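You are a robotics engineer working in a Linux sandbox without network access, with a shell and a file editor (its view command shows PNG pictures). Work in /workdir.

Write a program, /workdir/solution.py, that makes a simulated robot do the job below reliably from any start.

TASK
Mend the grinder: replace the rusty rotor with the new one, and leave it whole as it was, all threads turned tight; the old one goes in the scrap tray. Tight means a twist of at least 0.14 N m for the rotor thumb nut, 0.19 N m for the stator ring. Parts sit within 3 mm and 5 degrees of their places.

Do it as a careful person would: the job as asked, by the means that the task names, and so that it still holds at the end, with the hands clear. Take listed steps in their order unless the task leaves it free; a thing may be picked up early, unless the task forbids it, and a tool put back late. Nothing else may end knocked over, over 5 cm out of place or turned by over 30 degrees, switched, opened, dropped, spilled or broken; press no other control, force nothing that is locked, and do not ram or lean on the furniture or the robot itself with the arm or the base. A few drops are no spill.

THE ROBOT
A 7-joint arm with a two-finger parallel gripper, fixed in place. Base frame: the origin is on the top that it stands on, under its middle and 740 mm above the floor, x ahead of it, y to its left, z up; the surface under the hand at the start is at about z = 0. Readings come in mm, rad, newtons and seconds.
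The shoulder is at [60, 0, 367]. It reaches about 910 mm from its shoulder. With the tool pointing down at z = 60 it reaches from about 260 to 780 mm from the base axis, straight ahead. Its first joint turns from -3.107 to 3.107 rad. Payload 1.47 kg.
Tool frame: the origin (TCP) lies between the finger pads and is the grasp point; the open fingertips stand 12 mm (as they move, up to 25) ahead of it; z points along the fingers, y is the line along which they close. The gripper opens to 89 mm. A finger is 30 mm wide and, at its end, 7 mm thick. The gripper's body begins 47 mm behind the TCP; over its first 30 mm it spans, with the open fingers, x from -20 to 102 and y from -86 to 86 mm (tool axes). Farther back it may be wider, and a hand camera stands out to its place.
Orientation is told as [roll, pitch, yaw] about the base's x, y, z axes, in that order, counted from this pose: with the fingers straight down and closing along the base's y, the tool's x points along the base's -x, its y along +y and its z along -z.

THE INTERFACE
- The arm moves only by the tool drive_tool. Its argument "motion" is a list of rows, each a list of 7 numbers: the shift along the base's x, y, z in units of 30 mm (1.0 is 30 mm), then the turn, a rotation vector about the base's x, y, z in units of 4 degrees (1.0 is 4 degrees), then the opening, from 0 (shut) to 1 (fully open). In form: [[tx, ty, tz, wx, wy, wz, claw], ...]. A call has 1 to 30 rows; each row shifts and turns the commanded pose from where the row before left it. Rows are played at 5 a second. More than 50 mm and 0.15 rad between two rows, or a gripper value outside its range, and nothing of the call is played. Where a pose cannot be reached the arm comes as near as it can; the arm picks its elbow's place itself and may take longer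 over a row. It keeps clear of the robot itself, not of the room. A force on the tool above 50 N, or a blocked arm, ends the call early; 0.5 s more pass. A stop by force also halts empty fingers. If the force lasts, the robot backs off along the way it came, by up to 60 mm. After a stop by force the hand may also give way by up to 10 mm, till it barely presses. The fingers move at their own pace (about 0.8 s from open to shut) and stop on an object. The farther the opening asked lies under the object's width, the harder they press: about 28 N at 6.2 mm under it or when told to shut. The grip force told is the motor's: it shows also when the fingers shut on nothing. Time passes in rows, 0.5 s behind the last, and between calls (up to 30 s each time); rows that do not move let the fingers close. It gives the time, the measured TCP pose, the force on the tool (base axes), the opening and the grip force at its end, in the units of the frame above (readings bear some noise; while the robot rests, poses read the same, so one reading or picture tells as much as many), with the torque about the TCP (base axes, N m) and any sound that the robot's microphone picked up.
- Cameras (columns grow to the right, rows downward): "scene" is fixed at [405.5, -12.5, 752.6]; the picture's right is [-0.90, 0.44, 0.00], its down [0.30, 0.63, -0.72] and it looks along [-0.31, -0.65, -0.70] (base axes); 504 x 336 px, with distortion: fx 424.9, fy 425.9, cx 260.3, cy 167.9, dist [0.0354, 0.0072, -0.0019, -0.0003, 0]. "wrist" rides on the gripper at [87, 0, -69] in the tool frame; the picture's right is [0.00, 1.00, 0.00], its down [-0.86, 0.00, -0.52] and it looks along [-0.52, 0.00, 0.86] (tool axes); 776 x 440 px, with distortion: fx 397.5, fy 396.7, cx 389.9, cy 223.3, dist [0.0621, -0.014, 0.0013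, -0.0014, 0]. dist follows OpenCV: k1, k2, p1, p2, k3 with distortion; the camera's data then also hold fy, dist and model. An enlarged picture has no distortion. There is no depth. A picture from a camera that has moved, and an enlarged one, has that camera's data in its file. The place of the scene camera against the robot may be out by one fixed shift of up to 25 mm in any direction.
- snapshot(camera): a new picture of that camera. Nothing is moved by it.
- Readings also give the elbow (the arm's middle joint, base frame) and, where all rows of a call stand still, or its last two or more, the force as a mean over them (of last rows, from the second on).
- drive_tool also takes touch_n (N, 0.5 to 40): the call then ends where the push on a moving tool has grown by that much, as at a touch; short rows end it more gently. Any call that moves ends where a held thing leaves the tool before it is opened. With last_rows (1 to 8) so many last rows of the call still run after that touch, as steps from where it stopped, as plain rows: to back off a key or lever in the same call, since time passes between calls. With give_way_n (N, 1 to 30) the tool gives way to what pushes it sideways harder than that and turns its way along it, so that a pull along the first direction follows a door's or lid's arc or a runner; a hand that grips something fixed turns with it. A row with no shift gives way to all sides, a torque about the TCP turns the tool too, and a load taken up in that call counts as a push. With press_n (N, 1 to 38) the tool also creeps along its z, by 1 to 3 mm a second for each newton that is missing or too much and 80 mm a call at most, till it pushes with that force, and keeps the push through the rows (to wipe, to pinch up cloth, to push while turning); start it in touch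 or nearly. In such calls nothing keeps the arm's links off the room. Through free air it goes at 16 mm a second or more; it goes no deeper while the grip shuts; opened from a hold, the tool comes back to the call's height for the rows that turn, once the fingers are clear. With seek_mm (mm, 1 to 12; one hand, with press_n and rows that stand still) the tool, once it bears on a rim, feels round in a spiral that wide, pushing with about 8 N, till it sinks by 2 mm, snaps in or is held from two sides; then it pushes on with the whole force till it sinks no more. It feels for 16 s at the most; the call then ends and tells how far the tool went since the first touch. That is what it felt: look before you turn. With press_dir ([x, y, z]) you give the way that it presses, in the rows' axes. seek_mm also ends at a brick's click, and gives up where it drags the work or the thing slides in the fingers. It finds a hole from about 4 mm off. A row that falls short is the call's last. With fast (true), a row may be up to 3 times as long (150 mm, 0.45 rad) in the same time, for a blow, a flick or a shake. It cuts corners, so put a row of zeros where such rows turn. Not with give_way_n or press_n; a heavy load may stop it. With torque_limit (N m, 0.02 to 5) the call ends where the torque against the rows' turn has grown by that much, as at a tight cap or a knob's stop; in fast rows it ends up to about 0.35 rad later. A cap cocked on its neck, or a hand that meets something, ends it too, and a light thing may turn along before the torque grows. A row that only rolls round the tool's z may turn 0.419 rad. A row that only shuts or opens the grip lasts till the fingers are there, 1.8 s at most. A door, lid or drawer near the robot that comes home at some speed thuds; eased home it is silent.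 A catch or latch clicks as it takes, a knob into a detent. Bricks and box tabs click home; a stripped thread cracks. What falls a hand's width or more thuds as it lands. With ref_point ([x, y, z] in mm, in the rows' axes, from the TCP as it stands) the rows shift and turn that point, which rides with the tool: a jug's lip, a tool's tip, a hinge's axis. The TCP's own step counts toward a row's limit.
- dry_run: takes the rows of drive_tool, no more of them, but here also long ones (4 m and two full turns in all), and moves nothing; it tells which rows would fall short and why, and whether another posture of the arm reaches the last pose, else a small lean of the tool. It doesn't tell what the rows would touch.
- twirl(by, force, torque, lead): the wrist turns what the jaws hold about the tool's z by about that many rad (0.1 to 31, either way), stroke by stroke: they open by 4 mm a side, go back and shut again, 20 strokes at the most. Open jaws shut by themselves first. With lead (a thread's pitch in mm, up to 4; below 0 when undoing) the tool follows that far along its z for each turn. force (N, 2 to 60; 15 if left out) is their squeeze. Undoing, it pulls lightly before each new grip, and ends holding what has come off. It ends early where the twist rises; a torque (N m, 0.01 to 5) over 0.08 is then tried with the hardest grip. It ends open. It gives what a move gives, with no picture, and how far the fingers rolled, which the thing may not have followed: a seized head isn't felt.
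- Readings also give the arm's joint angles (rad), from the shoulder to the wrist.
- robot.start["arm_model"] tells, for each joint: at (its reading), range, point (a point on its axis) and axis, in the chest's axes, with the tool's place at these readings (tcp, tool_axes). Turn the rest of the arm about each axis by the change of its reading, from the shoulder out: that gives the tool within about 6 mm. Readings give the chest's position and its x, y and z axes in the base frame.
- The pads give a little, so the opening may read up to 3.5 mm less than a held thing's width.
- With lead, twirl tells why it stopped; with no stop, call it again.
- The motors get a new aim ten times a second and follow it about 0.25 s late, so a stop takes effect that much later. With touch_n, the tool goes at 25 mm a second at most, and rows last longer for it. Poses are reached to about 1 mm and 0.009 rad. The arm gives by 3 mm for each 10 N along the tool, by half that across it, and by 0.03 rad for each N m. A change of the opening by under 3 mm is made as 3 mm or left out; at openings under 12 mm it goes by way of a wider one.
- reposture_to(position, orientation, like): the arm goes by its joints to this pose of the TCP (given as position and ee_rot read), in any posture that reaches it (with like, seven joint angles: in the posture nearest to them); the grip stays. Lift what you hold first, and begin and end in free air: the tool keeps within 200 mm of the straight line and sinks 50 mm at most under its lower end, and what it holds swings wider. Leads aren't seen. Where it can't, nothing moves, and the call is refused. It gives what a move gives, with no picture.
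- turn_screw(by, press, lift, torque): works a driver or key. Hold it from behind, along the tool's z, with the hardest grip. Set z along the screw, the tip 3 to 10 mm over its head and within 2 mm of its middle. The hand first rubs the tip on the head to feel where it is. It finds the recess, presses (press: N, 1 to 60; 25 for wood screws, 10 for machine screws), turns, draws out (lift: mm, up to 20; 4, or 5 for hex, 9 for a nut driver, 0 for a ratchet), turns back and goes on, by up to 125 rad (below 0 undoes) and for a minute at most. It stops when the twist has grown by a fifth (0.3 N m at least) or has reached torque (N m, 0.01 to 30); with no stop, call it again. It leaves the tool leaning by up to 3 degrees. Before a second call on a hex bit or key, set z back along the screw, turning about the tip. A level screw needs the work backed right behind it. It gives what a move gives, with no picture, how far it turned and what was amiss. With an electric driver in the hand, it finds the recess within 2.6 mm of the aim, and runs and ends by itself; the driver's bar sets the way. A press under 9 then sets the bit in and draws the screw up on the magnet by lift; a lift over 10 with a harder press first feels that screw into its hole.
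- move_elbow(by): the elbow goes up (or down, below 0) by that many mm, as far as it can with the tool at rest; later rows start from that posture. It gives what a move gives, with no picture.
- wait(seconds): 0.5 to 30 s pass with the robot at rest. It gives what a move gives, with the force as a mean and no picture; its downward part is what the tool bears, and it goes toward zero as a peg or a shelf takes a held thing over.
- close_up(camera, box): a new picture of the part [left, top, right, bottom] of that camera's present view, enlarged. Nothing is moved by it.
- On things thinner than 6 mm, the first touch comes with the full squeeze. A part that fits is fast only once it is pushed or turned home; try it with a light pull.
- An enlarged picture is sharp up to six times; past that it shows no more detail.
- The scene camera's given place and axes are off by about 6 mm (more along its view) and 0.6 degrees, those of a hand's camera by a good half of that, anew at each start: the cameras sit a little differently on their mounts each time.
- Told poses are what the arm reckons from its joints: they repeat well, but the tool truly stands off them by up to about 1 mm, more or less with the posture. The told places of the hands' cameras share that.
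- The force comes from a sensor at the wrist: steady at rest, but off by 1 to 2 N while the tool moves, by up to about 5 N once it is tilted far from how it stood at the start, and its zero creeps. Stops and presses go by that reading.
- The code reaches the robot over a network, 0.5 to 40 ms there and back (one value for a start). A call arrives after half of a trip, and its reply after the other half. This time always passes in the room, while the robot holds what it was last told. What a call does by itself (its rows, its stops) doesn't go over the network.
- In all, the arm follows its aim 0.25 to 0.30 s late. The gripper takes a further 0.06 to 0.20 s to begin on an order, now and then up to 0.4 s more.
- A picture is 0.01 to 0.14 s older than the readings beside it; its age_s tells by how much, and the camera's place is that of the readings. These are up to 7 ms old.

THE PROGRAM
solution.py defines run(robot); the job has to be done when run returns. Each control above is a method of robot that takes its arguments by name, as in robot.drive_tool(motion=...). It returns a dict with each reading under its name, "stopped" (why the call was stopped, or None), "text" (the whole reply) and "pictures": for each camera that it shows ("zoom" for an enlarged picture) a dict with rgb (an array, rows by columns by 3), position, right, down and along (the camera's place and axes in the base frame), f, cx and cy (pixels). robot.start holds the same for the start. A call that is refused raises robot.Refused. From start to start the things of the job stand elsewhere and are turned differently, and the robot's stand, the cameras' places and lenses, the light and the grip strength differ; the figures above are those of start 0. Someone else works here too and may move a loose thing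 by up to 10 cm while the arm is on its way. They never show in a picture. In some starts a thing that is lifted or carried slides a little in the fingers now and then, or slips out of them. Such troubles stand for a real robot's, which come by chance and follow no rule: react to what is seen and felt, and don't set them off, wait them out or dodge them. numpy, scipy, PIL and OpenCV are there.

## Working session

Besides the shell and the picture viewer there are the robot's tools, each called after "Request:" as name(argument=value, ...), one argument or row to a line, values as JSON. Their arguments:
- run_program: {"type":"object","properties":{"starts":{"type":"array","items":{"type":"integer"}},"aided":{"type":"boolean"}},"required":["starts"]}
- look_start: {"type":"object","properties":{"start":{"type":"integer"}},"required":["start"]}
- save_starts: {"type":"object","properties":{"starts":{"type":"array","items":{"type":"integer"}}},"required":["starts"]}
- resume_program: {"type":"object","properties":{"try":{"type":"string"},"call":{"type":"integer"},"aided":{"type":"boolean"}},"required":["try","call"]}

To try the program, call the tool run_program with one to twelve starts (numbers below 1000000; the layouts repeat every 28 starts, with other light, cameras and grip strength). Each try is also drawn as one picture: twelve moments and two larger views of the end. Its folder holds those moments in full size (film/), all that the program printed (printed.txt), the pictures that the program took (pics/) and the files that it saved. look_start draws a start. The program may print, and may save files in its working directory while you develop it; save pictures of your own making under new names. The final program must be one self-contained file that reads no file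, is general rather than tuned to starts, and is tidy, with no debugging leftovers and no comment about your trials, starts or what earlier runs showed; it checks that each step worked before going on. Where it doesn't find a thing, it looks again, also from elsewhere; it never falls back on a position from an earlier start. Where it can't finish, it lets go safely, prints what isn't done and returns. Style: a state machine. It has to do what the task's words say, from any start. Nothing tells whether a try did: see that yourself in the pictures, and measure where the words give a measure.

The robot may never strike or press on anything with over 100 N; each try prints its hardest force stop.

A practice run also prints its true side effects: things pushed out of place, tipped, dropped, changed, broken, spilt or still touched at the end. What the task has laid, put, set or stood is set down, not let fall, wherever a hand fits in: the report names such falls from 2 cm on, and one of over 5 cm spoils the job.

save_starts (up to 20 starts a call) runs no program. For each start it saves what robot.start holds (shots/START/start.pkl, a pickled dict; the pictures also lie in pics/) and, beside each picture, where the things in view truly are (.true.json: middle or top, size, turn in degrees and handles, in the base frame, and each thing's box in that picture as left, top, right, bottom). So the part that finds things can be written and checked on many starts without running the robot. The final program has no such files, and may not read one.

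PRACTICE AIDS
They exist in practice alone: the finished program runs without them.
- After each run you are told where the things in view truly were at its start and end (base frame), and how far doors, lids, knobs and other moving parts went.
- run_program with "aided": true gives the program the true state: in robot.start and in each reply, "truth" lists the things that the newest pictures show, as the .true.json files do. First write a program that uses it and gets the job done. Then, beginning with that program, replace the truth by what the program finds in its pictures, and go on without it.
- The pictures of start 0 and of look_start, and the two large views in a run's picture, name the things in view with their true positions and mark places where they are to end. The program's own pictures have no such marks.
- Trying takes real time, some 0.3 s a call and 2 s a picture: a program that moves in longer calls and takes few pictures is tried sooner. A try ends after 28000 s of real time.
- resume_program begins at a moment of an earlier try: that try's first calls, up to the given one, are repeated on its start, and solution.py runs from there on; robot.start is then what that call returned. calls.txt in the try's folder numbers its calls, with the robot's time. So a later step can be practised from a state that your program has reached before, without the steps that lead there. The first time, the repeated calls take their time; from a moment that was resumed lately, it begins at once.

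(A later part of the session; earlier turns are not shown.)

View /workdir/runs/049_start235/film.png

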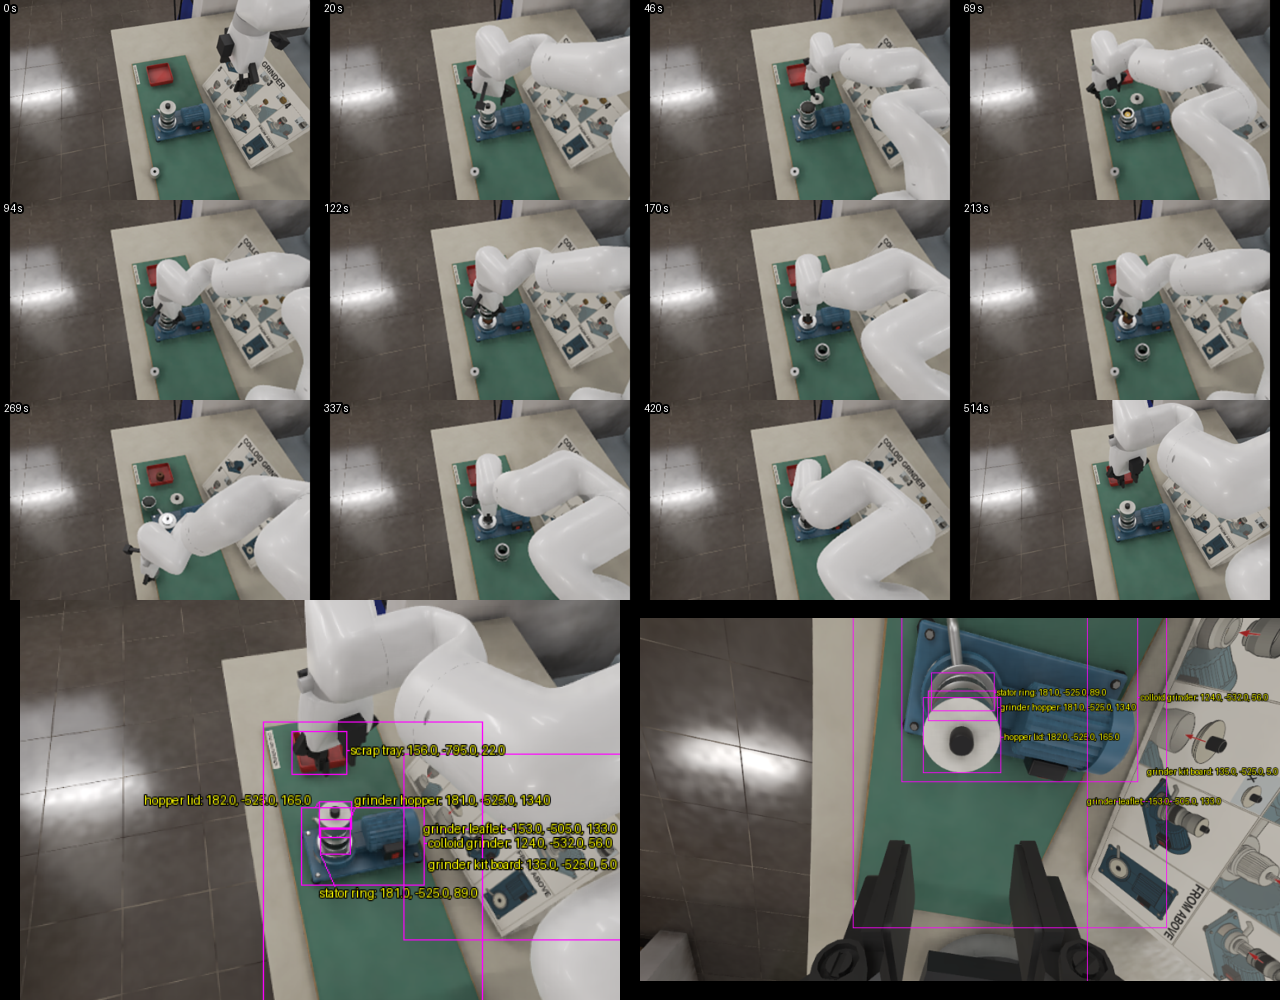

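Request:
run_program(
  starts=[236,237,238,239,240,243,244,246,247,249,250,251],
)

```text
start 236: the program ran to its end; ended at 512 s after 267 calls; force stops 0; side effects: wc worn was dropped, not set down; picture: runs/050_start236/film.png
truly, at the start (base frame, mm): new rotor middle [484.0, 527.0, 21.0], turned 109.0 degrees; grinder hopper middle [580.0, 425.0, 134.0], turned 90.0 degrees; hopper lid middle [580.0, 425.0, 165.0], turned 90.0 degrees; stator ring middle [580.0, 425.0, 89.0], turned 90.0 degrees; scrap top [555.0, 155.0, 13.0], turned 90.0 degrees; grinder leaflet middle [205.0, 367.0, 133.0], turned 92.0 degrees; colloid grinder middle [523.0, 418.0, 56.0], turned 90.0 degrees
truly, at the end (base frame, mm): new rotor middle [484.0, 527.0, 21.0], turned 109.0 degrees; grinder hopper middle [445.0, 241.0, 34.0], turned 77.0 degrees; hopper lid middle [637.0, 273.0, 22.0], turned 88.0 degrees; rotor thumb nut middle [461.0, 112.0, 16.0], turned -122.0 degrees; stator ring middle [540.0, 272.0, 39.0], turned 177.0 degrees; rusty rotor middle [376.0, 404.0, 19.0], turned 8.0 degrees; scrap top [555.0, 155.0, 13.0], turned 90.0 degrees; colloid grinder middle [523.0, 418.0, 56.0], turned 90.0 degrees; grinder kit board middle [535.0, 425.0, 5.0], turned 90.0 degrees; grinder leaflet middle [205.0, 367.0, 133.0], turned 92.0 degrees
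Not finished: the rusty rotor was not found. Still to do: rusty rotor to the tray; new rotor to the grinder; thumb nut to the grinder; stator ring to the grinder; hopper to the grinder; hopper lid to the grinder.

start 237: the program ran to its end; ended at 526 s after 338 calls; force stops 0; side effects: none; picture: runs/050_start237/film.png
truly, at the start (base frame, mm): new rotor middle [209.0, -267.0, 21.0], turned -10.0 degrees; grinder hopper middle [230.0, -525.0, 134.0], turned 90.0 degrees; hopper lid middle [230.0, -525.0, 165.0], turned 90.0 degrees; stator ring middle [230.0, -525.0, 89.0], turned 90.0 degrees; scrap top [205.0, -795.0, 13.0], turned 90.0 degrees; colloid grinder middle [173.0, -532.0, 56.0], turned 90.0 degrees; grinder kit board middle [185.0, -525.0, 5.0], turned 90.0 degrees
truly, at the end (base frame, mm): grinder hopper middle [229.0, -524.0, 134.0], turned 97.0 degrees; hopper lid middle [229.0, -525.0, 165.0], turned 90.0 degrees; stator ring middle [230.0, -525.0, 89.0], turned 164.0 degrees; rusty rotor middle [205.0, -782.0, 25.0], turned 87.0 degrees; scrap top [205.0, -795.0, 13.0], turned 90.0 degrees; colloid grinder middle [173.0, -532.0, 56.0], turned 90.0 degrees; grinder kit board middle [185.0, -525.0, 5.0], turned 90.0 degrees; scrap tray middle [205.0, -795.0, 22.0], turned 90.0 degrees
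The grinder is whole and tight with its new rotor; the rusty one lies in the scrap tray.

start 238: the program ran to its end; ended at 550 s after 356 calls; force stops 0; side effects: none; picture: runs/050_start238/film.png
truly, at the start (base frame, mm): new rotor middle [284.0, -269.0, 21.0], turned 65.0 degrees; grinder hopper middle [380.0, -425.0, 134.0], turned 90.0 degrees; hopper lid middle [380.0, -425.0, 165.0], turned 90.0 degrees; stator ring middle [380.0, -425.0, 89.0], turned 90.0 degrees; scrap top [355.0, -695.0, 13.0], turned 90.0 degrees; grinder leaflet middle [43.0, -506.0, 133.0], turned 87.0 degrees; colloid grinder middle [323.0, -432.0, 56.0], turned 90.0 degrees; grinder kit board middle [335.0, -425.0, 5.0], turned 90.0 degrees
truly, at the end (base frame, mm): grinder hopper middle [379.0, -424.0, 134.0], turned 91.0 degrees; hopper lid middle [380.0, -425.0, 165.0], turned 90.0 degrees; stator ring middle [380.0, -425.0, 89.0], turned 161.0 degrees; rusty rotor middle [347.0, -678.0, 25.0], turned 74.0 degrees; scrap top [355.0, -695.0, 13.0], turned 90.0 degrees; colloid grinder middle [323.0, -432.0, 56.0], turned 90.0 degrees; grinder kit board middle [335.0, -425.0, 5.0], turned 90.0 degrees; scrap tray middle [355.0, -695.0, 22.0], turned 90.0 degrees; grinder leaflet middle [43.0, -506.0, 133.0], turned 87.0 degrees
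The grinder is whole and tight with its new rotor; the rusty one lies in the scrap tray.

start 239: the program ran to its end; ended at 517 s after 337 calls; force stops 0; side effects: none; picture: runs/050_start239/film.png
truly, at the start (base frame, mm): new rotor middle [245.0, -277.0, 21.0], turned -130.0 degrees; grinder hopper middle [280.0, -475.0, 134.0], turned 90.0 degrees; hopper lid middle [280.0, -475.0, 165.0], turned 90.0 degrees; stator ring middle [280.0, -475.0, 89.0], turned 90.0 degrees; scrap top [255.0, -745.0, 13.0], turned 90.0 degrees; colloid grinder middle [223.0, -482.0, 56.0], turned 90.0 degrees; grinder kit board middle [235.0, -475.0, 5.0], turned 90.0 degrees
truly, at the end (base frame, mm): grinder hopper middle [281.0, -475.0, 134.0], turned 92.0 degrees; hopper lid middle [281.0, -475.0, 165.0], turned 90.0 degrees; stator ring middle [280.0, -475.0, 89.0], turned 156.0 degrees; rusty rotor middle [250.0, -726.0, 25.0], turned 81.0 degrees; scrap top [255.0, -745.0, 13.0], turned 90.0 degrees; colloid grinder middle [223.0, -482.0, 56.0], turned 90.0 degrees; grinder kit board middle [235.0, -475.0, 5.0], turned 90.0 degrees; scrap tray middle [255.0, -745.0, 22.0], turned 90.0 degrees
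The grinder is whole and tight with its new rotor; the rusty one lies in the scrap tray.

start 240: the program ran to its end; ended at 519 s after 332 calls; force stops 0; side effects: none; picture: runs/050_start240/film.png
truly, at the start (base frame, mm): new rotor middle [323.0, 362.0, 21.0], turned 5.0 degrees; grinder hopper middle [425.0, 330.0, 134.0], turned 180.0 degrees; hopper lid middle [425.0, 330.0, 165.0], turned 180.0 degrees; stator ring middle [425.0, 330.0, 89.0], turned 180.0 degrees; scrap top [695.0, 305.0, 13.0], turned 180.0 degrees; colloid grinder middle [432.0, 273.0, 56.0], turned 180.0 degrees; grinder kit board middle [425.0, 285.0, 5.0], turned 180.0 degrees
truly, at the end (base frame, mm): grinder hopper middle [425.0, 330.0, 134.0], turned 179.0 degrees; hopper lid middle [426.0, 330.0, 165.0], turned -180.0 degrees; stator ring middle [425.0, 330.0, 89.0], turned -102.0 degrees; rusty rotor middle [697.0, 303.0, 25.0], turned 163.0 degrees; scrap top [695.0, 305.0, 13.0], turned 180.0 degrees; colloid grinder middle [432.0, 273.0, 56.0], turned 180.0 degrees; grinder kit board middle [425.0, 285.0, 5.0], turned 180.0 degrees; scrap tray middle [695.0, 305.0, 22.0], turned 180.0 degrees; grinder leaflet middle [460.0, -32.0, 133.0], turned -173.0 degrees
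The grinder is whole and tight with its new rotor; the rusty one lies in the scrap tray.

start 243: the program ran to its end; ended at 506 s after 338 calls; force stops 0; side effects: none; picture: runs/050_start243/film.png
truly, at the start (base frame, mm): new rotor middle [366.0, 57.0, 21.0], turned 152.0 degrees; grinder hopper middle [534.0, -67.0, 134.0], turned 135.0 degrees; hopper lid middle [534.0, -67.0, 165.0], turned 135.0 degrees; stator ring middle [534.0, -67.0, 89.0], turned 135.0 degrees; scrap top [707.0, -276.0, 13.0], turned 135.0 degrees; colloid grinder middle [499.0, -112.0, 56.0], turned 135.0 degrees; grinder kit board middle [502.0, -99.0, 5.0], turned 135.0 degrees
truly, at the end (base frame, mm): grinder hopper middle [534.0, -67.0, 134.0], turned 135.0 degrees; hopper lid middle [534.0, -68.0, 165.0], turned 135.0 degrees; stator ring middle [534.0, -67.0, 89.0], turned -159.0 degrees; rusty rotor middle [706.0, -276.0, 25.0], turned 120.0 degrees; scrap top [707.0, -276.0, 13.0], turned 135.0 degrees; colloid grinder middle [499.0, -113.0, 56.0], turned 135.0 degrees; grinder kit board middle [502.0, -99.0, 5.0], turned 135.0 degrees; scrap tray middle [707.0, -276.0, 22.0], turned 135.0 degrees; grinder leaflet middle [369.0, -388.0, 133.0], turned 148.0 degrees
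The grinder is whole and tight with its new rotor; the rusty one lies in the scrap tray.

start 244: the program ran to its end; ended at 533 s after 343 calls; force stops 0; side effects: none; picture: runs/050_start244/film.png
truly, at the start (base frame, mm): new rotor middle [419.0, 25.0, 21.0], turned 100.0 degrees; grinder hopper middle [640.0, -103.0, 134.0], turned 135.0 degrees; hopper lid middle [640.0, -103.0, 165.0], turned 135.0 degrees; stator ring middle [640.0, -103.0, 89.0], turned 135.0 degrees; scrap top [813.0, -311.0, 13.0], turned 135.0 degrees; grinder leaflet middle [400.0, -442.0, 133.0], turned 140.0 degrees
truly, at the end (base frame, mm): grinder hopper middle [640.0, -103.0, 134.0], turned 136.0 degrees; hopper lid middle [639.0, -103.0, 165.0], turned 136.0 degrees; stator ring middle [640.0, -102.0, 89.0], turned -155.0 degrees; rusty rotor middle [798.0, -305.0, 25.0], turned 124.0 degrees; scrap top [813.0, -311.0, 13.0], turned 135.0 degrees; colloid grinder middle [605.0, -148.0, 56.0], turned 135.0 degrees; grinder kit board middle [608.0, -134.0, 5.0], turned 135.0 degrees; scrap tray middle [813.0, -311.0, 22.0], turned 135.0 degrees
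The grinder is whole and tight with its new rotor; the rusty one lies in the scrap tray.

start 246: the program ran to its end; ended at 539 s after 359 calls; force stops 0; side effects: none; picture: runs/050_start246/film.png
truly, at the start (base frame, mm): new rotor middle [745.0, 186.0, 21.0], turned 106.0 degrees; grinder hopper middle [569.0, 32.0, 134.0], turned 45.0 degrees; hopper lid middle [569.0, 32.0, 165.0], turned 45.0 degrees; stator ring middle [569.0, 32.0, 89.0], turned 45.0 degrees; scrap top [361.0, -141.0, 13.0], turned 45.0 degrees; grinder leaflet middle [333.0, 295.0, 133.0], turned 52.0 degrees; colloid grinder middle [524.0, 67.0, 56.0], turned 45.0 degrees
truly, at the end (base frame, mm): grinder hopper middle [569.0, 32.0, 134.0], turned 45.0 degrees; hopper lid middle [569.0, 32.0, 165.0], turned 45.0 degrees; stator ring middle [570.0, 32.0, 89.0], turned 121.0 degrees; rusty rotor middle [359.0, -142.0, 25.0], turned 17.0 degrees; scrap top [361.0, -141.0, 13.0], turned 45.0 degrees; colloid grinder middle [524.0, 67.0, 56.0], turned 45.0 degrees; grinder kit board middle [538.0, 64.0, 5.0], turned 45.0 degrees; scrap tray middle [361.0, -141.0, 22.0], turned 45.0 degrees; grinder leaflet middle [333.0, 295.0, 133.0], turned 52.0 degrees
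The grinder is whole and tight with its new rotor; the rusty one lies in the scrap tray.

start 247: the program ran to its end; ended at 553 s after 362 calls; force stops 0; side effects: none; picture: runs/050_start247/film.png
truly, at the start (base frame, mm): new rotor middle [563.0, 103.0, 21.0], turned 72.0 degrees; grinder hopper middle [640.0, -103.0, 134.0], turned 135.0 degrees; hopper lid middle [640.0, -103.0, 165.0], turned 135.0 degrees; stator ring middle [640.0, -103.0, 89.0], turned 135.0 degrees; scrap top [813.0, -311.0, 13.0], turned 135.0 degrees; colloid grinder middle [605.0, -148.0, 56.0], turned 135.0 degrees
truly, at the end (base frame, mm): grinder hopper middle [641.0, -103.0, 134.0], turned 135.0 degrees; hopper lid middle [641.0, -102.0, 165.0], turned 135.0 degrees; stator ring middle [640.0, -103.0, 89.0], turned -150.0 degrees; rusty rotor middle [805.0, -307.0, 25.0], turned 126.0 degrees; scrap top [813.0, -311.0, 13.0], turned 135.0 degrees; colloid grinder middle [605.0, -148.0, 56.0], turned 135.0 degrees; grinder kit board middle [608.0, -134.0, 5.0], turned 135.0 degrees; scrap tray middle [813.0, -311.0, 22.0], turned 135.0 degrees
The grinder is whole and tight with its new rotor; the rusty one lies in the scrap tray.

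start 249: the program ran to its end; ended at 515 s after 335 calls; force stops 0; side effects: none; picture: runs/050_start249/film.png
truly, at the start (base frame, mm): new rotor middle [483.0, 537.0, 21.0], turned 5.0 degrees; grinder hopper middle [530.0, 375.0, 134.0], turned 90.0 degrees; hopper lid middle [530.0, 375.0, 165.0], turned 90.0 degrees; stator ring middle [530.0, 375.0, 89.0], turned 90.0 degrees; scrap top [505.0, 105.0, 13.0], turned 90.0 degrees; scrap tray middle [505.0, 105.0, 22.0], turned 90.0 degrees
truly, at the end (base frame, mm): grinder hopper middle [529.0, 375.0, 134.0], turned 90.0 degrees; hopper lid middle [528.0, 375.0, 165.0], turned 90.0 degrees; stator ring middle [529.0, 375.0, 89.0], turned 132.0 degrees; rusty rotor middle [505.0, 105.0, 25.0], turned 65.0 degrees; scrap top [505.0, 105.0, 13.0], turned 90.0 degrees; colloid grinder middle [472.0, 368.0, 56.0], turned 90.0 degrees; grinder kit board middle [484.0, 375.0, 5.0], turned 90.0 degrees; scrap tray middle [505.0, 105.0, 22.0], turned 90.0 degrees; grinder leaflet middle [185.0, 413.0, 133.0], turned 83.0 degrees
The grinder is whole and tight with its new rotor; the rusty one lies in the scrap tray.

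start 250: the program ran to its end; ended at 503 s after 330 calls; force stops 0; side effects: none; picture: runs/050_start250/film.png
truly, at the start (base frame, mm): new rotor middle [208.0, 386.0, 21.0], turned -162.0 degrees; grinder hopper middle [425.0, 330.0, 134.0], turned -180.0 degrees; hopper lid middle [425.0, 330.0, 165.0], turned -180.0 degrees; stator ring middle [425.0, 330.0, 89.0], turned 180.0 degrees; scrap top [695.0, 305.0, 13.0], turned 180.0 degrees; colloid grinder middle [432.0, 273.0, 56.0], turned 180.0 degrees; grinder kit board middle [425.0, 285.0, 5.0], turned 180.0 degrees
truly, at the end (base frame, mm): grinder hopper middle [425.0, 331.0, 134.0], turned -180.0 degrees; hopper lid middle [424.0, 331.0, 165.0], turned 180.0 degrees; stator ring middle [425.0, 330.0, 89.0], turned -113.0 degrees; rusty rotor middle [694.0, 305.0, 25.0], turned 163.0 degrees; scrap top [695.0, 305.0, 13.0], turned 180.0 degrees; colloid grinder middle [432.0, 273.0, 56.0], turned 180.0 degrees; grinder kit board middle [425.0, 285.0, 5.0], turned -180.0 degrees; scrap tray middle [695.0, 305.0, 22.0], turned 180.0 degrees
The grinder is whole and tight with its new rotor; the rusty one lies in the scrap tray.

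start 251: the program ran to its end; ended at 538 s after 344 calls; force stops 0; side effects: none; picture: runs/050_start251/film.png
truly, at the start (base frame, mm): new rotor middle [364.0, -327.0, 21.0], turned 164.0 degrees; grinder hopper middle [330.0, -475.0, 134.0], turned 90.0 degrees; hopper lid middle [330.0, -475.0, 165.0], turned 90.0 degrees; stator ring middle [330.0, -475.0, 89.0], turned 90.0 degrees; scrap top [305.0, -745.0, 13.0], turned 90.0 degrees
truly, at the end (base frame, mm): grinder hopper middle [330.0, -475.0, 134.0], turned 90.0 degrees; hopper lid middle [330.0, -476.0, 165.0], turned 90.0 degrees; stator ring middle [330.0, -475.0, 89.0], turned 164.0 degrees; rusty rotor middle [300.0, -730.0, 25.0], turned 79.0 degrees; scrap top [305.0, -745.0, 13.0], turned 90.0 degrees; colloid grinder middle [273.0, -482.0, 56.0], turned 90.0 degrees; grinder kit board middle [285.0, -475.0, 5.0], turned 90.0 degrees; scrap tray middle [305.0, -745.0, 22.0], turned 90.0 degrees; grinder leaflet middle [-31.0, -464.0, 133.0], turned 74.0 degrees
The grinder is whole and tight with its new rotor; the rusty one lies in the scrap tray.
```

```bash
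cd /workdir && md5sum solution.py dev/main.py && ls runs | tail -30 && ls runs/050_start236 && cat runs/050_start236/printed.txt && wc -l runs/050_start236/calls.txt
```

```text
1907c5f972f4dd48918f2685f0260df9  solution.py
1907c5f972f4dd48918f2685f0260df9  dev/main.py
048_start548
048_start551
048_start552
048_start558
048_start568
048_start569
049_start224
049_start225
049_start226
049_start227
049_start228
049_start229
049_start230
049_start231
049_start232
049_start233
049_start234
049_start235
050_start236
050_start237
050_start238
050_start239
050_start240
050_start243
050_start244
050_start246
050_start247
050_start249
050_start250
050_start251
calls.txt
film
film.png
pics
printed.txt
solution.py
Not finished: the rusty rotor was not found. Still to do: rusty rotor to the tray; new rotor to the grinder; thumb nut to the grinder; stator ring to the grinder; hopper to the grinder; hopper lid to the grinder.
267 runs/050_start236/calls.txt
```

```bash
cd /workdir && sed -n 1,420p solution.py
```

```text
"""Replace the rusty rotor of the colloid grinder and put the grinder together again.

Lengths are in mm and angles in rad, in the robot's base frame unless told otherwise.
The grinder's frame has its origin on the spindle, v towards the motor and u towards the switch.
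"""
from contextlib import suppress
from dataclasses import dataclass
from functools import partial
from itertools import combinations, product

import cv2
import numpy as np
from scipy.ndimage import gaussian_filter
from scipy.optimize import least_squares
from scipy.spatial.transform import Rotation

FULL_OPENING = 88.8
CAMERA = (87.0, 0.0, -69.0)     # the wrist camera's place in the tool frame
FINGER_AHEAD = 25.0         # the fingertips stand this far ahead of the TCP at most
STROKE = 2.0                # the wrist rolls this far to either side
TRIES = 20                  # faults that one step may have
WRIST = (247.0, 76.0)       # the wrist lies this far behind the TCP and beside the tool's axis
ARM_LENGTH = 637.0          # from the shoulder to the wrist, with the elbow still a little bent
NEAREST = 260.0             # least distance of the hand from the shoulder's axis

TABLE_Z, BOARD_Z, TRAY_Z, PLATE_Z = 0.0, 9.0, 13.0, 22.0
MOTOR_TOP, SWITCH_TOP, SPINDLE_TOP, FLANGE_TOP = 104.0, 85.0, 103.0, 58.0
TRAY_TOP, ROBOT_FOOT_TOP = 35.0, 90.0
BACK_OF_BOARD = 200.0       # v behind which the leaflet stands
LEAFLET_STEPS = (60.0, 130.0, 200.0, 270.0)     # it leans back, so its room is kept free in steps of these heights

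# colours as (least hue, greatest hue, least saturation)
GREEN, BLUE, RED = (120, 180, 0.2), (188, 230, 0.35), (-20, 9, 0.55)
PALE_RED, BRASS, RUST = (-20, 12, 0.3), (28, 65, 0.3), (5, 32, 0.35)


class Fault(Exception):
    """A step did not work; the job can go on once the robot has looked again."""


class OutOfReach(Fault):
    """The arm fell short of a pose."""


class Stuck(Exception):
    """The job cannot be finished."""


@dataclass(eq=False)
class Part:
    """A round part. Heights other than `seat` count from its foot."""
    name: str
    seat: float             # z of the foot in the whole grinder
    grip: float             # height of the TCP when it is held
    width: float            # what the fingers read when it is held
    profile: list           # (radius, height) of its outer rims, from the foot up
    circles: list           # (radius, height) of the edges that show from above
    tilts: tuple            # degrees by which its axis is off the upright when it has fallen over
    waist: float = 14.0     # height at which it is gripped when it has fallen over
    likeness: float = 0.56  # how well its edges must agree with the pictures then
    colour: tuple = None    # of its top face; None for bare steel or white
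    pitch: float = 0.0
    thread: float = 0.0     # length of thread in engagement
    twist: float = 0.0      # least twist that counts as tight, N m
    flanks: list = None     # the edges that show while it is held, if they are others
    foot: np.ndarray = None     # where it was seen last
    turned: float = 0.0         # how far the hand has turned it in all

    def __post_init__(self):
        self.radius, self.height = np.max(self.profile, 0)
        self.opening = self.width + 20
        self.viewed_from = max(self.grip, self.height) + 75

    def underside(self, upright):
        """How far it reaches below its middle when the cosine of its tilt is `upright`."""
        return max(r * np.sqrt(1 - upright ** 2) + (self.height / 2 - h) * upright for r, h in self.profile)


@dataclass
class Grip:
    """A way to take a fallen part."""
    cost: float
    aim: np.ndarray
    heading: float
    askew: float            # the turn from the part's top to the camera's side of the hand
    width: float
    opening: float


def grinder_parts():
    """The parts from the top down, and the new rotor."""
    rotor = dict(seat=69, grip=28, width=39.5, tilts=(90, 107, 180),
                 profile=[(5.3, 0), (19.3, 0), (20, 11), (16, 24), (5.3, 24)],
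                 circles=[(15.92, 24.4), (5.27, 24.4)])
    return (Part('hopper lid', seat=152, grip=36, width=18, tilts=(140, 180), waist=8, likeness=0.7,
                 profile=[(26, 0), (26, 7), (29.7, 7), (29.7, 9), (9, 9), (9, 26)],
                 circles=[(29.7, 9)]),
            Part('hopper', seat=109, grip=49, width=58, tilts=(74, 90, 180), waist=40,
                 profile=[(14.5, 0), (17, 0), (17, 10.4), (24, 10.4), (29, 31), (29, 50), (27.2, 50)],
                 circles=[(27.15, 50.4), (28.75, 50.4)]),
            Part('stator ring', seat=59, grip=40, width=57, tilts=(90, 180), waist=30, likeness=0.48,
                 profile=[(23, 0), (28, 0), (28, 21.4), (29, 21.4), (29, 41.5), (25, 48.3), (25, 60), (18, 60)],
                 circles=[(17.87, 59), (24.9, 59)],
                 flanks=[(24.75, 60), (24.9, 48.3), (29, 41.5), (29, 21.4), (28, 15)],
                 pitch=1.5, thread=5, twist=0.19),
            Part('thumb nut', seat=93, grip=28, width=23.5, tilts=(90,), likeness=0.54, colour=BRASS,
                 profile=[(4.2, 0), (11.7, 0), (11.7, 14), (4.2, 14)],
                 circles=[(10.88, 14.4), (4.25, 14.4)],
                 pitch=1.25, thread=8, twist=0.14),
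            Part('rusty rotor', colour=RUST, **rotor),
            Part('new rotor', **rotor))


# ---------------------------------------------------------------- geometry

def unit(angle):
    return np.stack([np.cos(angle), np.sin(angle)], -1)


def wrap(angle):
    return (angle + np.pi) % (2 * np.pi) - np.pi


def at(xy, z):
    """The points of the plan xy at the height z."""
    xy = np.asarray(xy, float)[..., :2]
    return np.concatenate([xy, np.full(xy.shape[:-1] + (1,), float(z))], -1)


def apart(a, b):
    """Distance in the plan."""
    return np.linalg.norm(np.asarray(a)[..., :2] - np.asarray(b)[..., :2], axis=-1)


def off_line(points, start, end):
    """Distance in the plan from the straight way between start and end."""
    points, start, end = (np.asarray(p)[..., :2] for p in (points, start, end))
    way = end - start
    share = np.clip(np.sum((points - start) * way, -1) / (np.sum(way * way, -1) + 1e-6), 0, 1)
    return apart(points, start + share[..., None] * way)


def grid(middle, cells, step):
    """A square of points in the plan, `cells` steps to each side of its middle."""
    line = np.arange(-cells, cells + 1) * step
    return np.asarray(middle, float)[:2] + np.stack(np.meshgrid(line, line, indexing='ij'), -1)


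def attitude(heading, lean):
    """The tool's turn from straight down: camera towards `heading`, fingers leaning that way."""
    return Rotation.from_euler('xyz', [0, lean, heading + np.pi])


def tool_axes(heading, lean):
    """The tool's x, y and z as columns."""
    return attitude(heading, lean).as_matrix() * [-1, 1, -1]


# ---------------------------------------------------------------- pictures

def edge_field(rgb):
    """Per pixel a complex number: its size (0 to 1) tells of an edge, its angle is twice that of the edge's normal."""
    down, right = np.gradient(cv2.GaussianBlur(np.sqrt(rgb + 8), (0, 0), 1.2), axis=(0, 1))
    return ((down + 1j * right) ** 2).sum(-1) / ((down ** 2 + right ** 2).sum(-1) + 0.05)


class View:
    """A picture and its camera. `mount` corrects the camera's told place and turn, in its own axes."""

    def __init__(self, picture, mount=np.zeros(6)):
        self.picture = picture
        self.rgb = np.asarray(picture['rgb'], np.float32)
        self.remount(mount)

    def remount(self, mount):
        axes = np.array([self.picture[key] for key in ('right', 'down', 'along')], float).T
        self.eye = np.array(self.picture['position'], float) + axes @ mount[:3]
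        self.axes = axes @ Rotation.from_rotvec(mount[3:]).as_matrix()

    def rays(self, points):
        return (points - self.eye) @ self.axes

    def pixels(self, points):
        """The columns and rows at which points show, and which of them lie in the picture."""
        camera, rays = self.picture, self.rays(points)
        x, y = np.moveaxis(np.clip(rays[..., :2] / np.maximum(rays[..., 2:], 1e-3), -1.5, 1.5), -1, 0)
        k1, k2, p1, p2, k3 = camera.get('dist', [0] * 5)
        r2 = x * x + y * y
        gain = 1 + r2 * (k1 + r2 * (k2 + r2 * k3))
        column = camera['cx'] + camera['f'] * (x * gain + 2 * p1 * x * y + p2 * (r2 + 2 * x * x))
        row = camera['cy'] + camera.get('fy', camera['f']) * (y * gain + p1 * (r2 + 2 * y * y) + 2 * p2 * x * y)
        rows, columns = self.rgb.shape[:2]
        return column, row, (column > 1) & (column < columns - 2) & (row > 1) & (row < rows - 2)

    def colours(self, points):
        """The colours at a 2-D array of points, and which of them lie in the picture."""
        column, row, seen = self.pixels(points)
        rgb = cv2.remap(self.rgb, column.astype(np.float32), row.astype(np.float32), cv2.INTER_CUBIC,
                        borderMode=cv2.BORDER_REPLICATE)
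        return np.maximum(rgb, 0), seen

    def shows(self, colour, points):
        """Which of the points have that colour."""
        rgb, seen = self.colours(points)
        hue, saturation, value = np.moveaxis(cv2.cvtColor(rgb, cv2.COLOR_RGB2HSV), -1, 0)
        return seen & ((hue - colour[0]) % 360 < colour[1] - colour[0]) & (saturation > colour[2]) & (value > 15)

    def meet(self, rays, z):
        """Where rays, in the camera's axes, meet the height z."""
        ways = rays @ self.axes.T
        return self.eye + ways * (z - self.eye[2]) / ways[:, 2:]

    def circle_scores(self, near, cells, step, radius, z):
        """For each middle on a grid, how much of a level circle round it runs along edges (0 to 1)."""
        rim = int(radius / step) + 5
        rgb, seen = self.colours(at(grid(near, cells + rim, step), z))
        edges = edge_field(rgb) * seen
        x, y = np.moveaxis(grid((0, 0), rim, step), -1, 0)
        band = np.exp(-0.5 * ((np.hypot(x, y) - radius) / step) ** 2)
        band, twice = band / band.sum(), 2 * np.arctan2(y, x)
        scores = cv2.filter2D(edges.real, -1, band * np.cos(twice)) + cv2.filter2D(edges.imag, -1, band * np.sin(twice))
        return scores[rim:-rim, rim:-rim]

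    def candidates(self, circles, near, reach, least):
        """Feet at the height of `near` and within `reach` of it over which such circles show, best first."""
        step = float(np.clip((self.eye[2] - near[2] - circles[0][1]) / 280, 0.5, 1.2))
        cells = int(reach / step)
        scores = np.mean([self.circle_scores(near, cells, step, r, near[2] + h) for r, h in circles], 0)
        peaks = (scores >= cv2.dilate(scores, np.ones((15, 15)))) & (scores > least)
        return at(grid(near, cells, step)[peaks], near[2])[np.argsort(-scores[peaks])][:6]

    def edge(self, middle, radius, span):
        """Rays to the strongest edge within `span` of a level circle, at 72 places round it."""
        ways = unit(np.arange(72) * np.pi / 36)
        radii = radius + np.arange(-span - 0.5, span + 0.51, 0.1)
        rgb, seen = self.colours(at(middle[:2] + ways[:, None] * radii[:, None], middle[2]))
        slope = np.linalg.norm(np.gradient(cv2.GaussianBlur(rgb, (9, 1), 2.0), axis=1), axis=-1)[:, 4:-4]
        best = slope.argmax(1)
        clear = (best > 0) & (best < slope.shape[1] - 1) & seen.all(1) & (slope.max(1) > 0.8)
        return self.rays(at(middle[:2] + ways * radii[best + 4, None], middle[2])[clear])

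    def fit(self, circles, foot, level=True):
        """The foot that fits the circles' edges best, and for each circle the share of it that agrees.

        With `level` the foot keeps its height; without, the circles' size in the picture tells it.
        """
        def misses(guess):
            z = foot[2] if level else guess[2]
            return [apart(self.meet(rays, z + h), guess) - r for rays, (r, h) in zip(edges, circles)]

        foot = np.array(foot, float)
        for span in (1.0, 0.7):
            edges = [self.edge(foot + [0, 0, h], r, span) for r, h in circles]
            if sum(map(len, edges)) < 12:
                return foot, np.zeros(len(circles))
            foot = least_squares(lambda guess: np.concatenate(misses(guess)), foot, loss='cauchy', f_scale=0.2).x
        return foot, np.array([np.sum(np.abs(miss) < 0.4) / 72 for miss in misses(foot)])

    def resembles(self, part, foot):
        """Whether the top face of a part at that foot has the part's colours."""
        ways = unit(np.arange(36) * np.pi / 18)[:, None]
        radius, height = part.circles[0]
        face = at(foot[:2] + ways * radius * np.array([[0.6], [0.8]]), foot[2] + height)
        if part.colour:
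            return self.shows(part.colour, face).mean() > 0.5
        if part.height > height + 10:
            knob = at(foot[:2] + ways * [[2], [5]], foot[2] + part.height)
            return np.median(self.colours(knob)[0]) < 0.55 * np.median(self.colours(face)[0])
        return part.height > 30 or max(self.shows(c, face).mean() for c in (RUST, BRASS)) < 0.3

    def measure(self, circles, near):
        """The foot of a part that may have slid from `near`, also up or down, or None."""
        fits = [self.fit(circles, foot, level=False) for rise in (0, -3, 3, -6, -10)
                for foot in self.candidates(circles, near + [0, 0, rise], 16, 0.15)[:1]]
        foot, shares = max(fits, key=lambda fit: fit[1].mean(), default=(None, np.zeros(1)))
        return foot if shares.mean() > 0.3 else None

    def find(self, part, *places):
        """The foot of the part, or None. A place is a foot and how far beside it the part may stand."""
        fits = [self.fit(part.circles, foot) for near, reach in places
                for foot in self.candidates(part.circles, near, reach, 0.4)]
        for foot, shares in sorted(fits, key=lambda fit: -fit[1].mean()):
            if shares.min() > 0.25 and shares.mean() > 0.42 and self.resembles(part, foot):
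                return foot
        return None


def largest_patch(mask):
    count, labels, stats, _ = cv2.connectedComponentsWithStats(mask.astype(np.uint8))
    return labels == 1 + stats[1:, cv2.CC_STAT_AREA].argmax() if count > 1 else mask


def filled(mask):
    """The convex hull of a mask."""
    hull = np.zeros(mask.shape, np.uint8)
    if mask.any():
        cv2.fillConvexPoly(hull, cv2.convexHull(cv2.findNonZero(mask.astype(np.uint8))), 1)
    return hull > 0


def spot_grinder(view):
    """Roughly the middle of the blue machine on the green board, or None."""
    plan = grid((0, 0), 250, 4.0)
    green = cv2.morphologyEx(view.shows(GREEN, at(plan, BOARD_Z)).astype(np.uint8), cv2.MORPH_OPEN, np.ones((3, 3)))
    board = filled(largest_patch(cv2.dilate(green, np.ones((9, 9)))))
    blue = largest_patch(view.shows(BLUE, at(plan, MOTOR_TOP / 2)) & board)
    return plan[blue].mean(0) if blue.sum() > 300 else None


def edge_pieces(part, poses, eye):
    """Short pieces of the part's rims and outline in each pose: both their ends, and which the eye can see.

    A pose is a row of the part's middle and of the way from its foot to its top. The eye sees a rim or a face
    as far round the axis as the cosine of that angle stays above a limit.
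    """
    def unhidden(radius, height):
        share = np.clip((slices - height) / (along - height), 1e-6, 0.99)
        near, far = (1 - share) * radius, share * distance
        limits = ((np.interp(slices, h, r) - 0.5) ** 2 - near ** 2 - far ** 2) / (2 * near * far)
        return np.where(share > 1e-6, limits, -2).max(1, keepdims=True)

    r, h = (np.array(part.profile, float) - [0, part.height / 2]).T
    slices = np.arange(h[0] + 0.4, h[-1], 3.6)
    axes, sight = poses[:, 3:], eye - poses[:, :3]
    along = np.sum(sight * axes, -1, keepdims=True)
    distance = np.linalg.norm(sight - along * axes, axis=-1, keepdims=True)
    across = (sight - along * axes) / distance
    faces = (r[:-1] + np.diff(r) * (along - h[:-1]) / (np.diff(h) + 1e-6)) / distance
    bends = np.diff(np.arctan2(np.diff(h), np.diff(r)), prepend=-1, append=4)
    angles = np.arange(16) * np.pi / 8
    ends, visible = [], []
    for k in np.flatnonzero(bends > 0.45):
        rim = at(1.02 * r[k] * unit(angles[:, None] + [-0.2, 0.2]), h[k])
        ends.append(np.broadcast_to(rim, (len(poses), *rim.shape)))
        limit = faces[:, max(k - 1, 0):k + 1].min(1, keepdims=True)
        visible.append(np.cos(angles) > np.maximum(limit, unhidden(r[k], h[k])))
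    for k in np.flatnonzero(np.diff(h) > 4):
        ways = unit(np.arccos(np.clip(faces[:, k, None, None], -1, 1)) * [[1], [-1]])
        stops = np.linspace((r[k], h[k]), (r[k + 1], h[k + 1]), int((h[k + 1] - h[k]) / 6) + 2)
        for piece in np.stack([stops[:-1], stops[1:]], 1):
            ends.append(at(ways * piece[:, :1], 0) + piece[:, 1:] * [0, 0, 1])
            visible.append((np.abs(faces[:, [k, k]]) < 1) & (faces[:, [k]] > unhidden(*piece.mean(0))))
    frames = np.stack([across, np.cross(axes, across), axes], 1)
    return poses[:, None, None, :3] + np.concatenate(ends, 1) @ frames[:, None], np.concatenate(visible, 1)


def edge_agreement(views, fields, part, poses):
    """For each pose, how much of the part's edges runs along edges in the views (0 to 1)."""
    agreeing = shown = whole = 0
    for view, field in zip(views, fields):
        ends, visible = edge_pieces(part, poses, view.eye)
        column, row, seen = view.pixels(ends)
        seen = seen.all(-1)
        way = np.diff(row + 1j * column)[..., 0] * visible
        edges = field[tuple(np.rint(line.mean(-1) * seen).astype(int) for line in (row, column))]
        agreeing -= np.sum(seen * np.abs(way) * (edges * np.exp(-2j * np.angle(way))).real, 1)
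        shown += np.sum(seen * np.abs(way), 1)
        whole += np.sum(np.abs(way), 1)
    return agreeing / np.maximum(shown, 0.6 * whole)


def resting_poses(part, points):
    """The poses in which the part may have come to rest on these points."""
    axes = [(*np.sin(tilt) * unit(yaw), np.cos(tilt)) for tilt in np.radians((0, 25) + part.tilts)
            for yaw in np.linspace(0, 2 * np.pi, int(17.9 * np.sin(tilt)) + 1, endpoint=False)]
    return np.vstack([np.c_[points + [0, 0, part.underside(axis[2])], np.tile(axis, (len(points), 1))]
                      for axis in axes])


def best_pose(views, part, poses, spindle):
    """How well (0 to 1) the best pose at or near one of these agrees with the views, and that pose.

    Poses in line with the spindle are left out, since the grinder's own rims agree with them.
    """
    fields = [edge_field(view.rgb) for view in views]
    for view, field in zip(views, fields):
        column, row, seen = view.pixels(poses[:, :3])
        busy = gaussian_filter(np.abs(field), part.radius)[(row * seen).astype(int), (column * seen).astype(int)]
        poses = poses[~seen | (busy > 0.12)]
    if not len(poses):
        return 0.0, None
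    steps = np.diag([1, 1, 1, 0.05, 0.05, 0.05])
    steps, tries = np.vstack([np.zeros(6), steps, -steps]), poses[:, None]
    for blur, keep, step in ((3, 200, 2.0), (2, 60, 1.5), (1, 20, 0.9), (0.7, 5, 0.4)):
        blurred = [gaussian_filter(field, blur) for field in fields]
        for _ in range(3):
            batches = np.array_split(tries.reshape(-1, 6), tries.size // 12000 + 1)
            scores = np.hstack([edge_agreement(views, blurred, part, some) for some in batches]).reshape(len(tries), -1)
            scores *= (apart(tries, spindle) > 9) | (np.abs(tries[..., 5]) < 0.97)
            best = np.argsort(-scores.max(1))[:keep]
            poses = tries[best, scores[best].argmax(1)]
            tries = poses[:, None] + step * steps
            tries[..., 3:] /= np.linalg.norm(tries[..., 3:], axis=-1, keepdims=True)
    return scores.max(), poses[0]


def calibrate(views, lid, feet):
    """The wrist camera's mount and the lid's foot that agree best with these views of the lid."""
    def misses(guess):
        parts = [guess[:3] / 3.5, guess[3:6] / 0.007]
        for view, rays in zip(views, edges):
            view.remount(guess[:6])
            parts.append(apart(view.meet(rays, lid.seat + height), guess[6:]) - radius)
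        return np.concatenate(parts)

    radius, height = lid.circles[0]
    guess = np.r_[np.zeros(6), np.mean(feet, 0)[:2]]
    for span in (3.0, 1.5, 1.0):
        edges = [view.edge(foot + [0, 0, height], radius, span) for view, foot in zip(views, feet)]
        guess = least_squares(misses, guess, x_scale=[1] * 3 + [0.005] * 3 + [1] * 2, loss='soft_l1').x
        error = np.median(np.abs(misses(guess)[6:]))
        feet = [at(guess[6:], lid.seat)] * len(views)
    return guess[:6], feet[0], error


# ---------------------------------------------------------------- the arm

class Arm:
    """Drives the tool and keeps track of its commanded pose: aim, heading and lean."""
```

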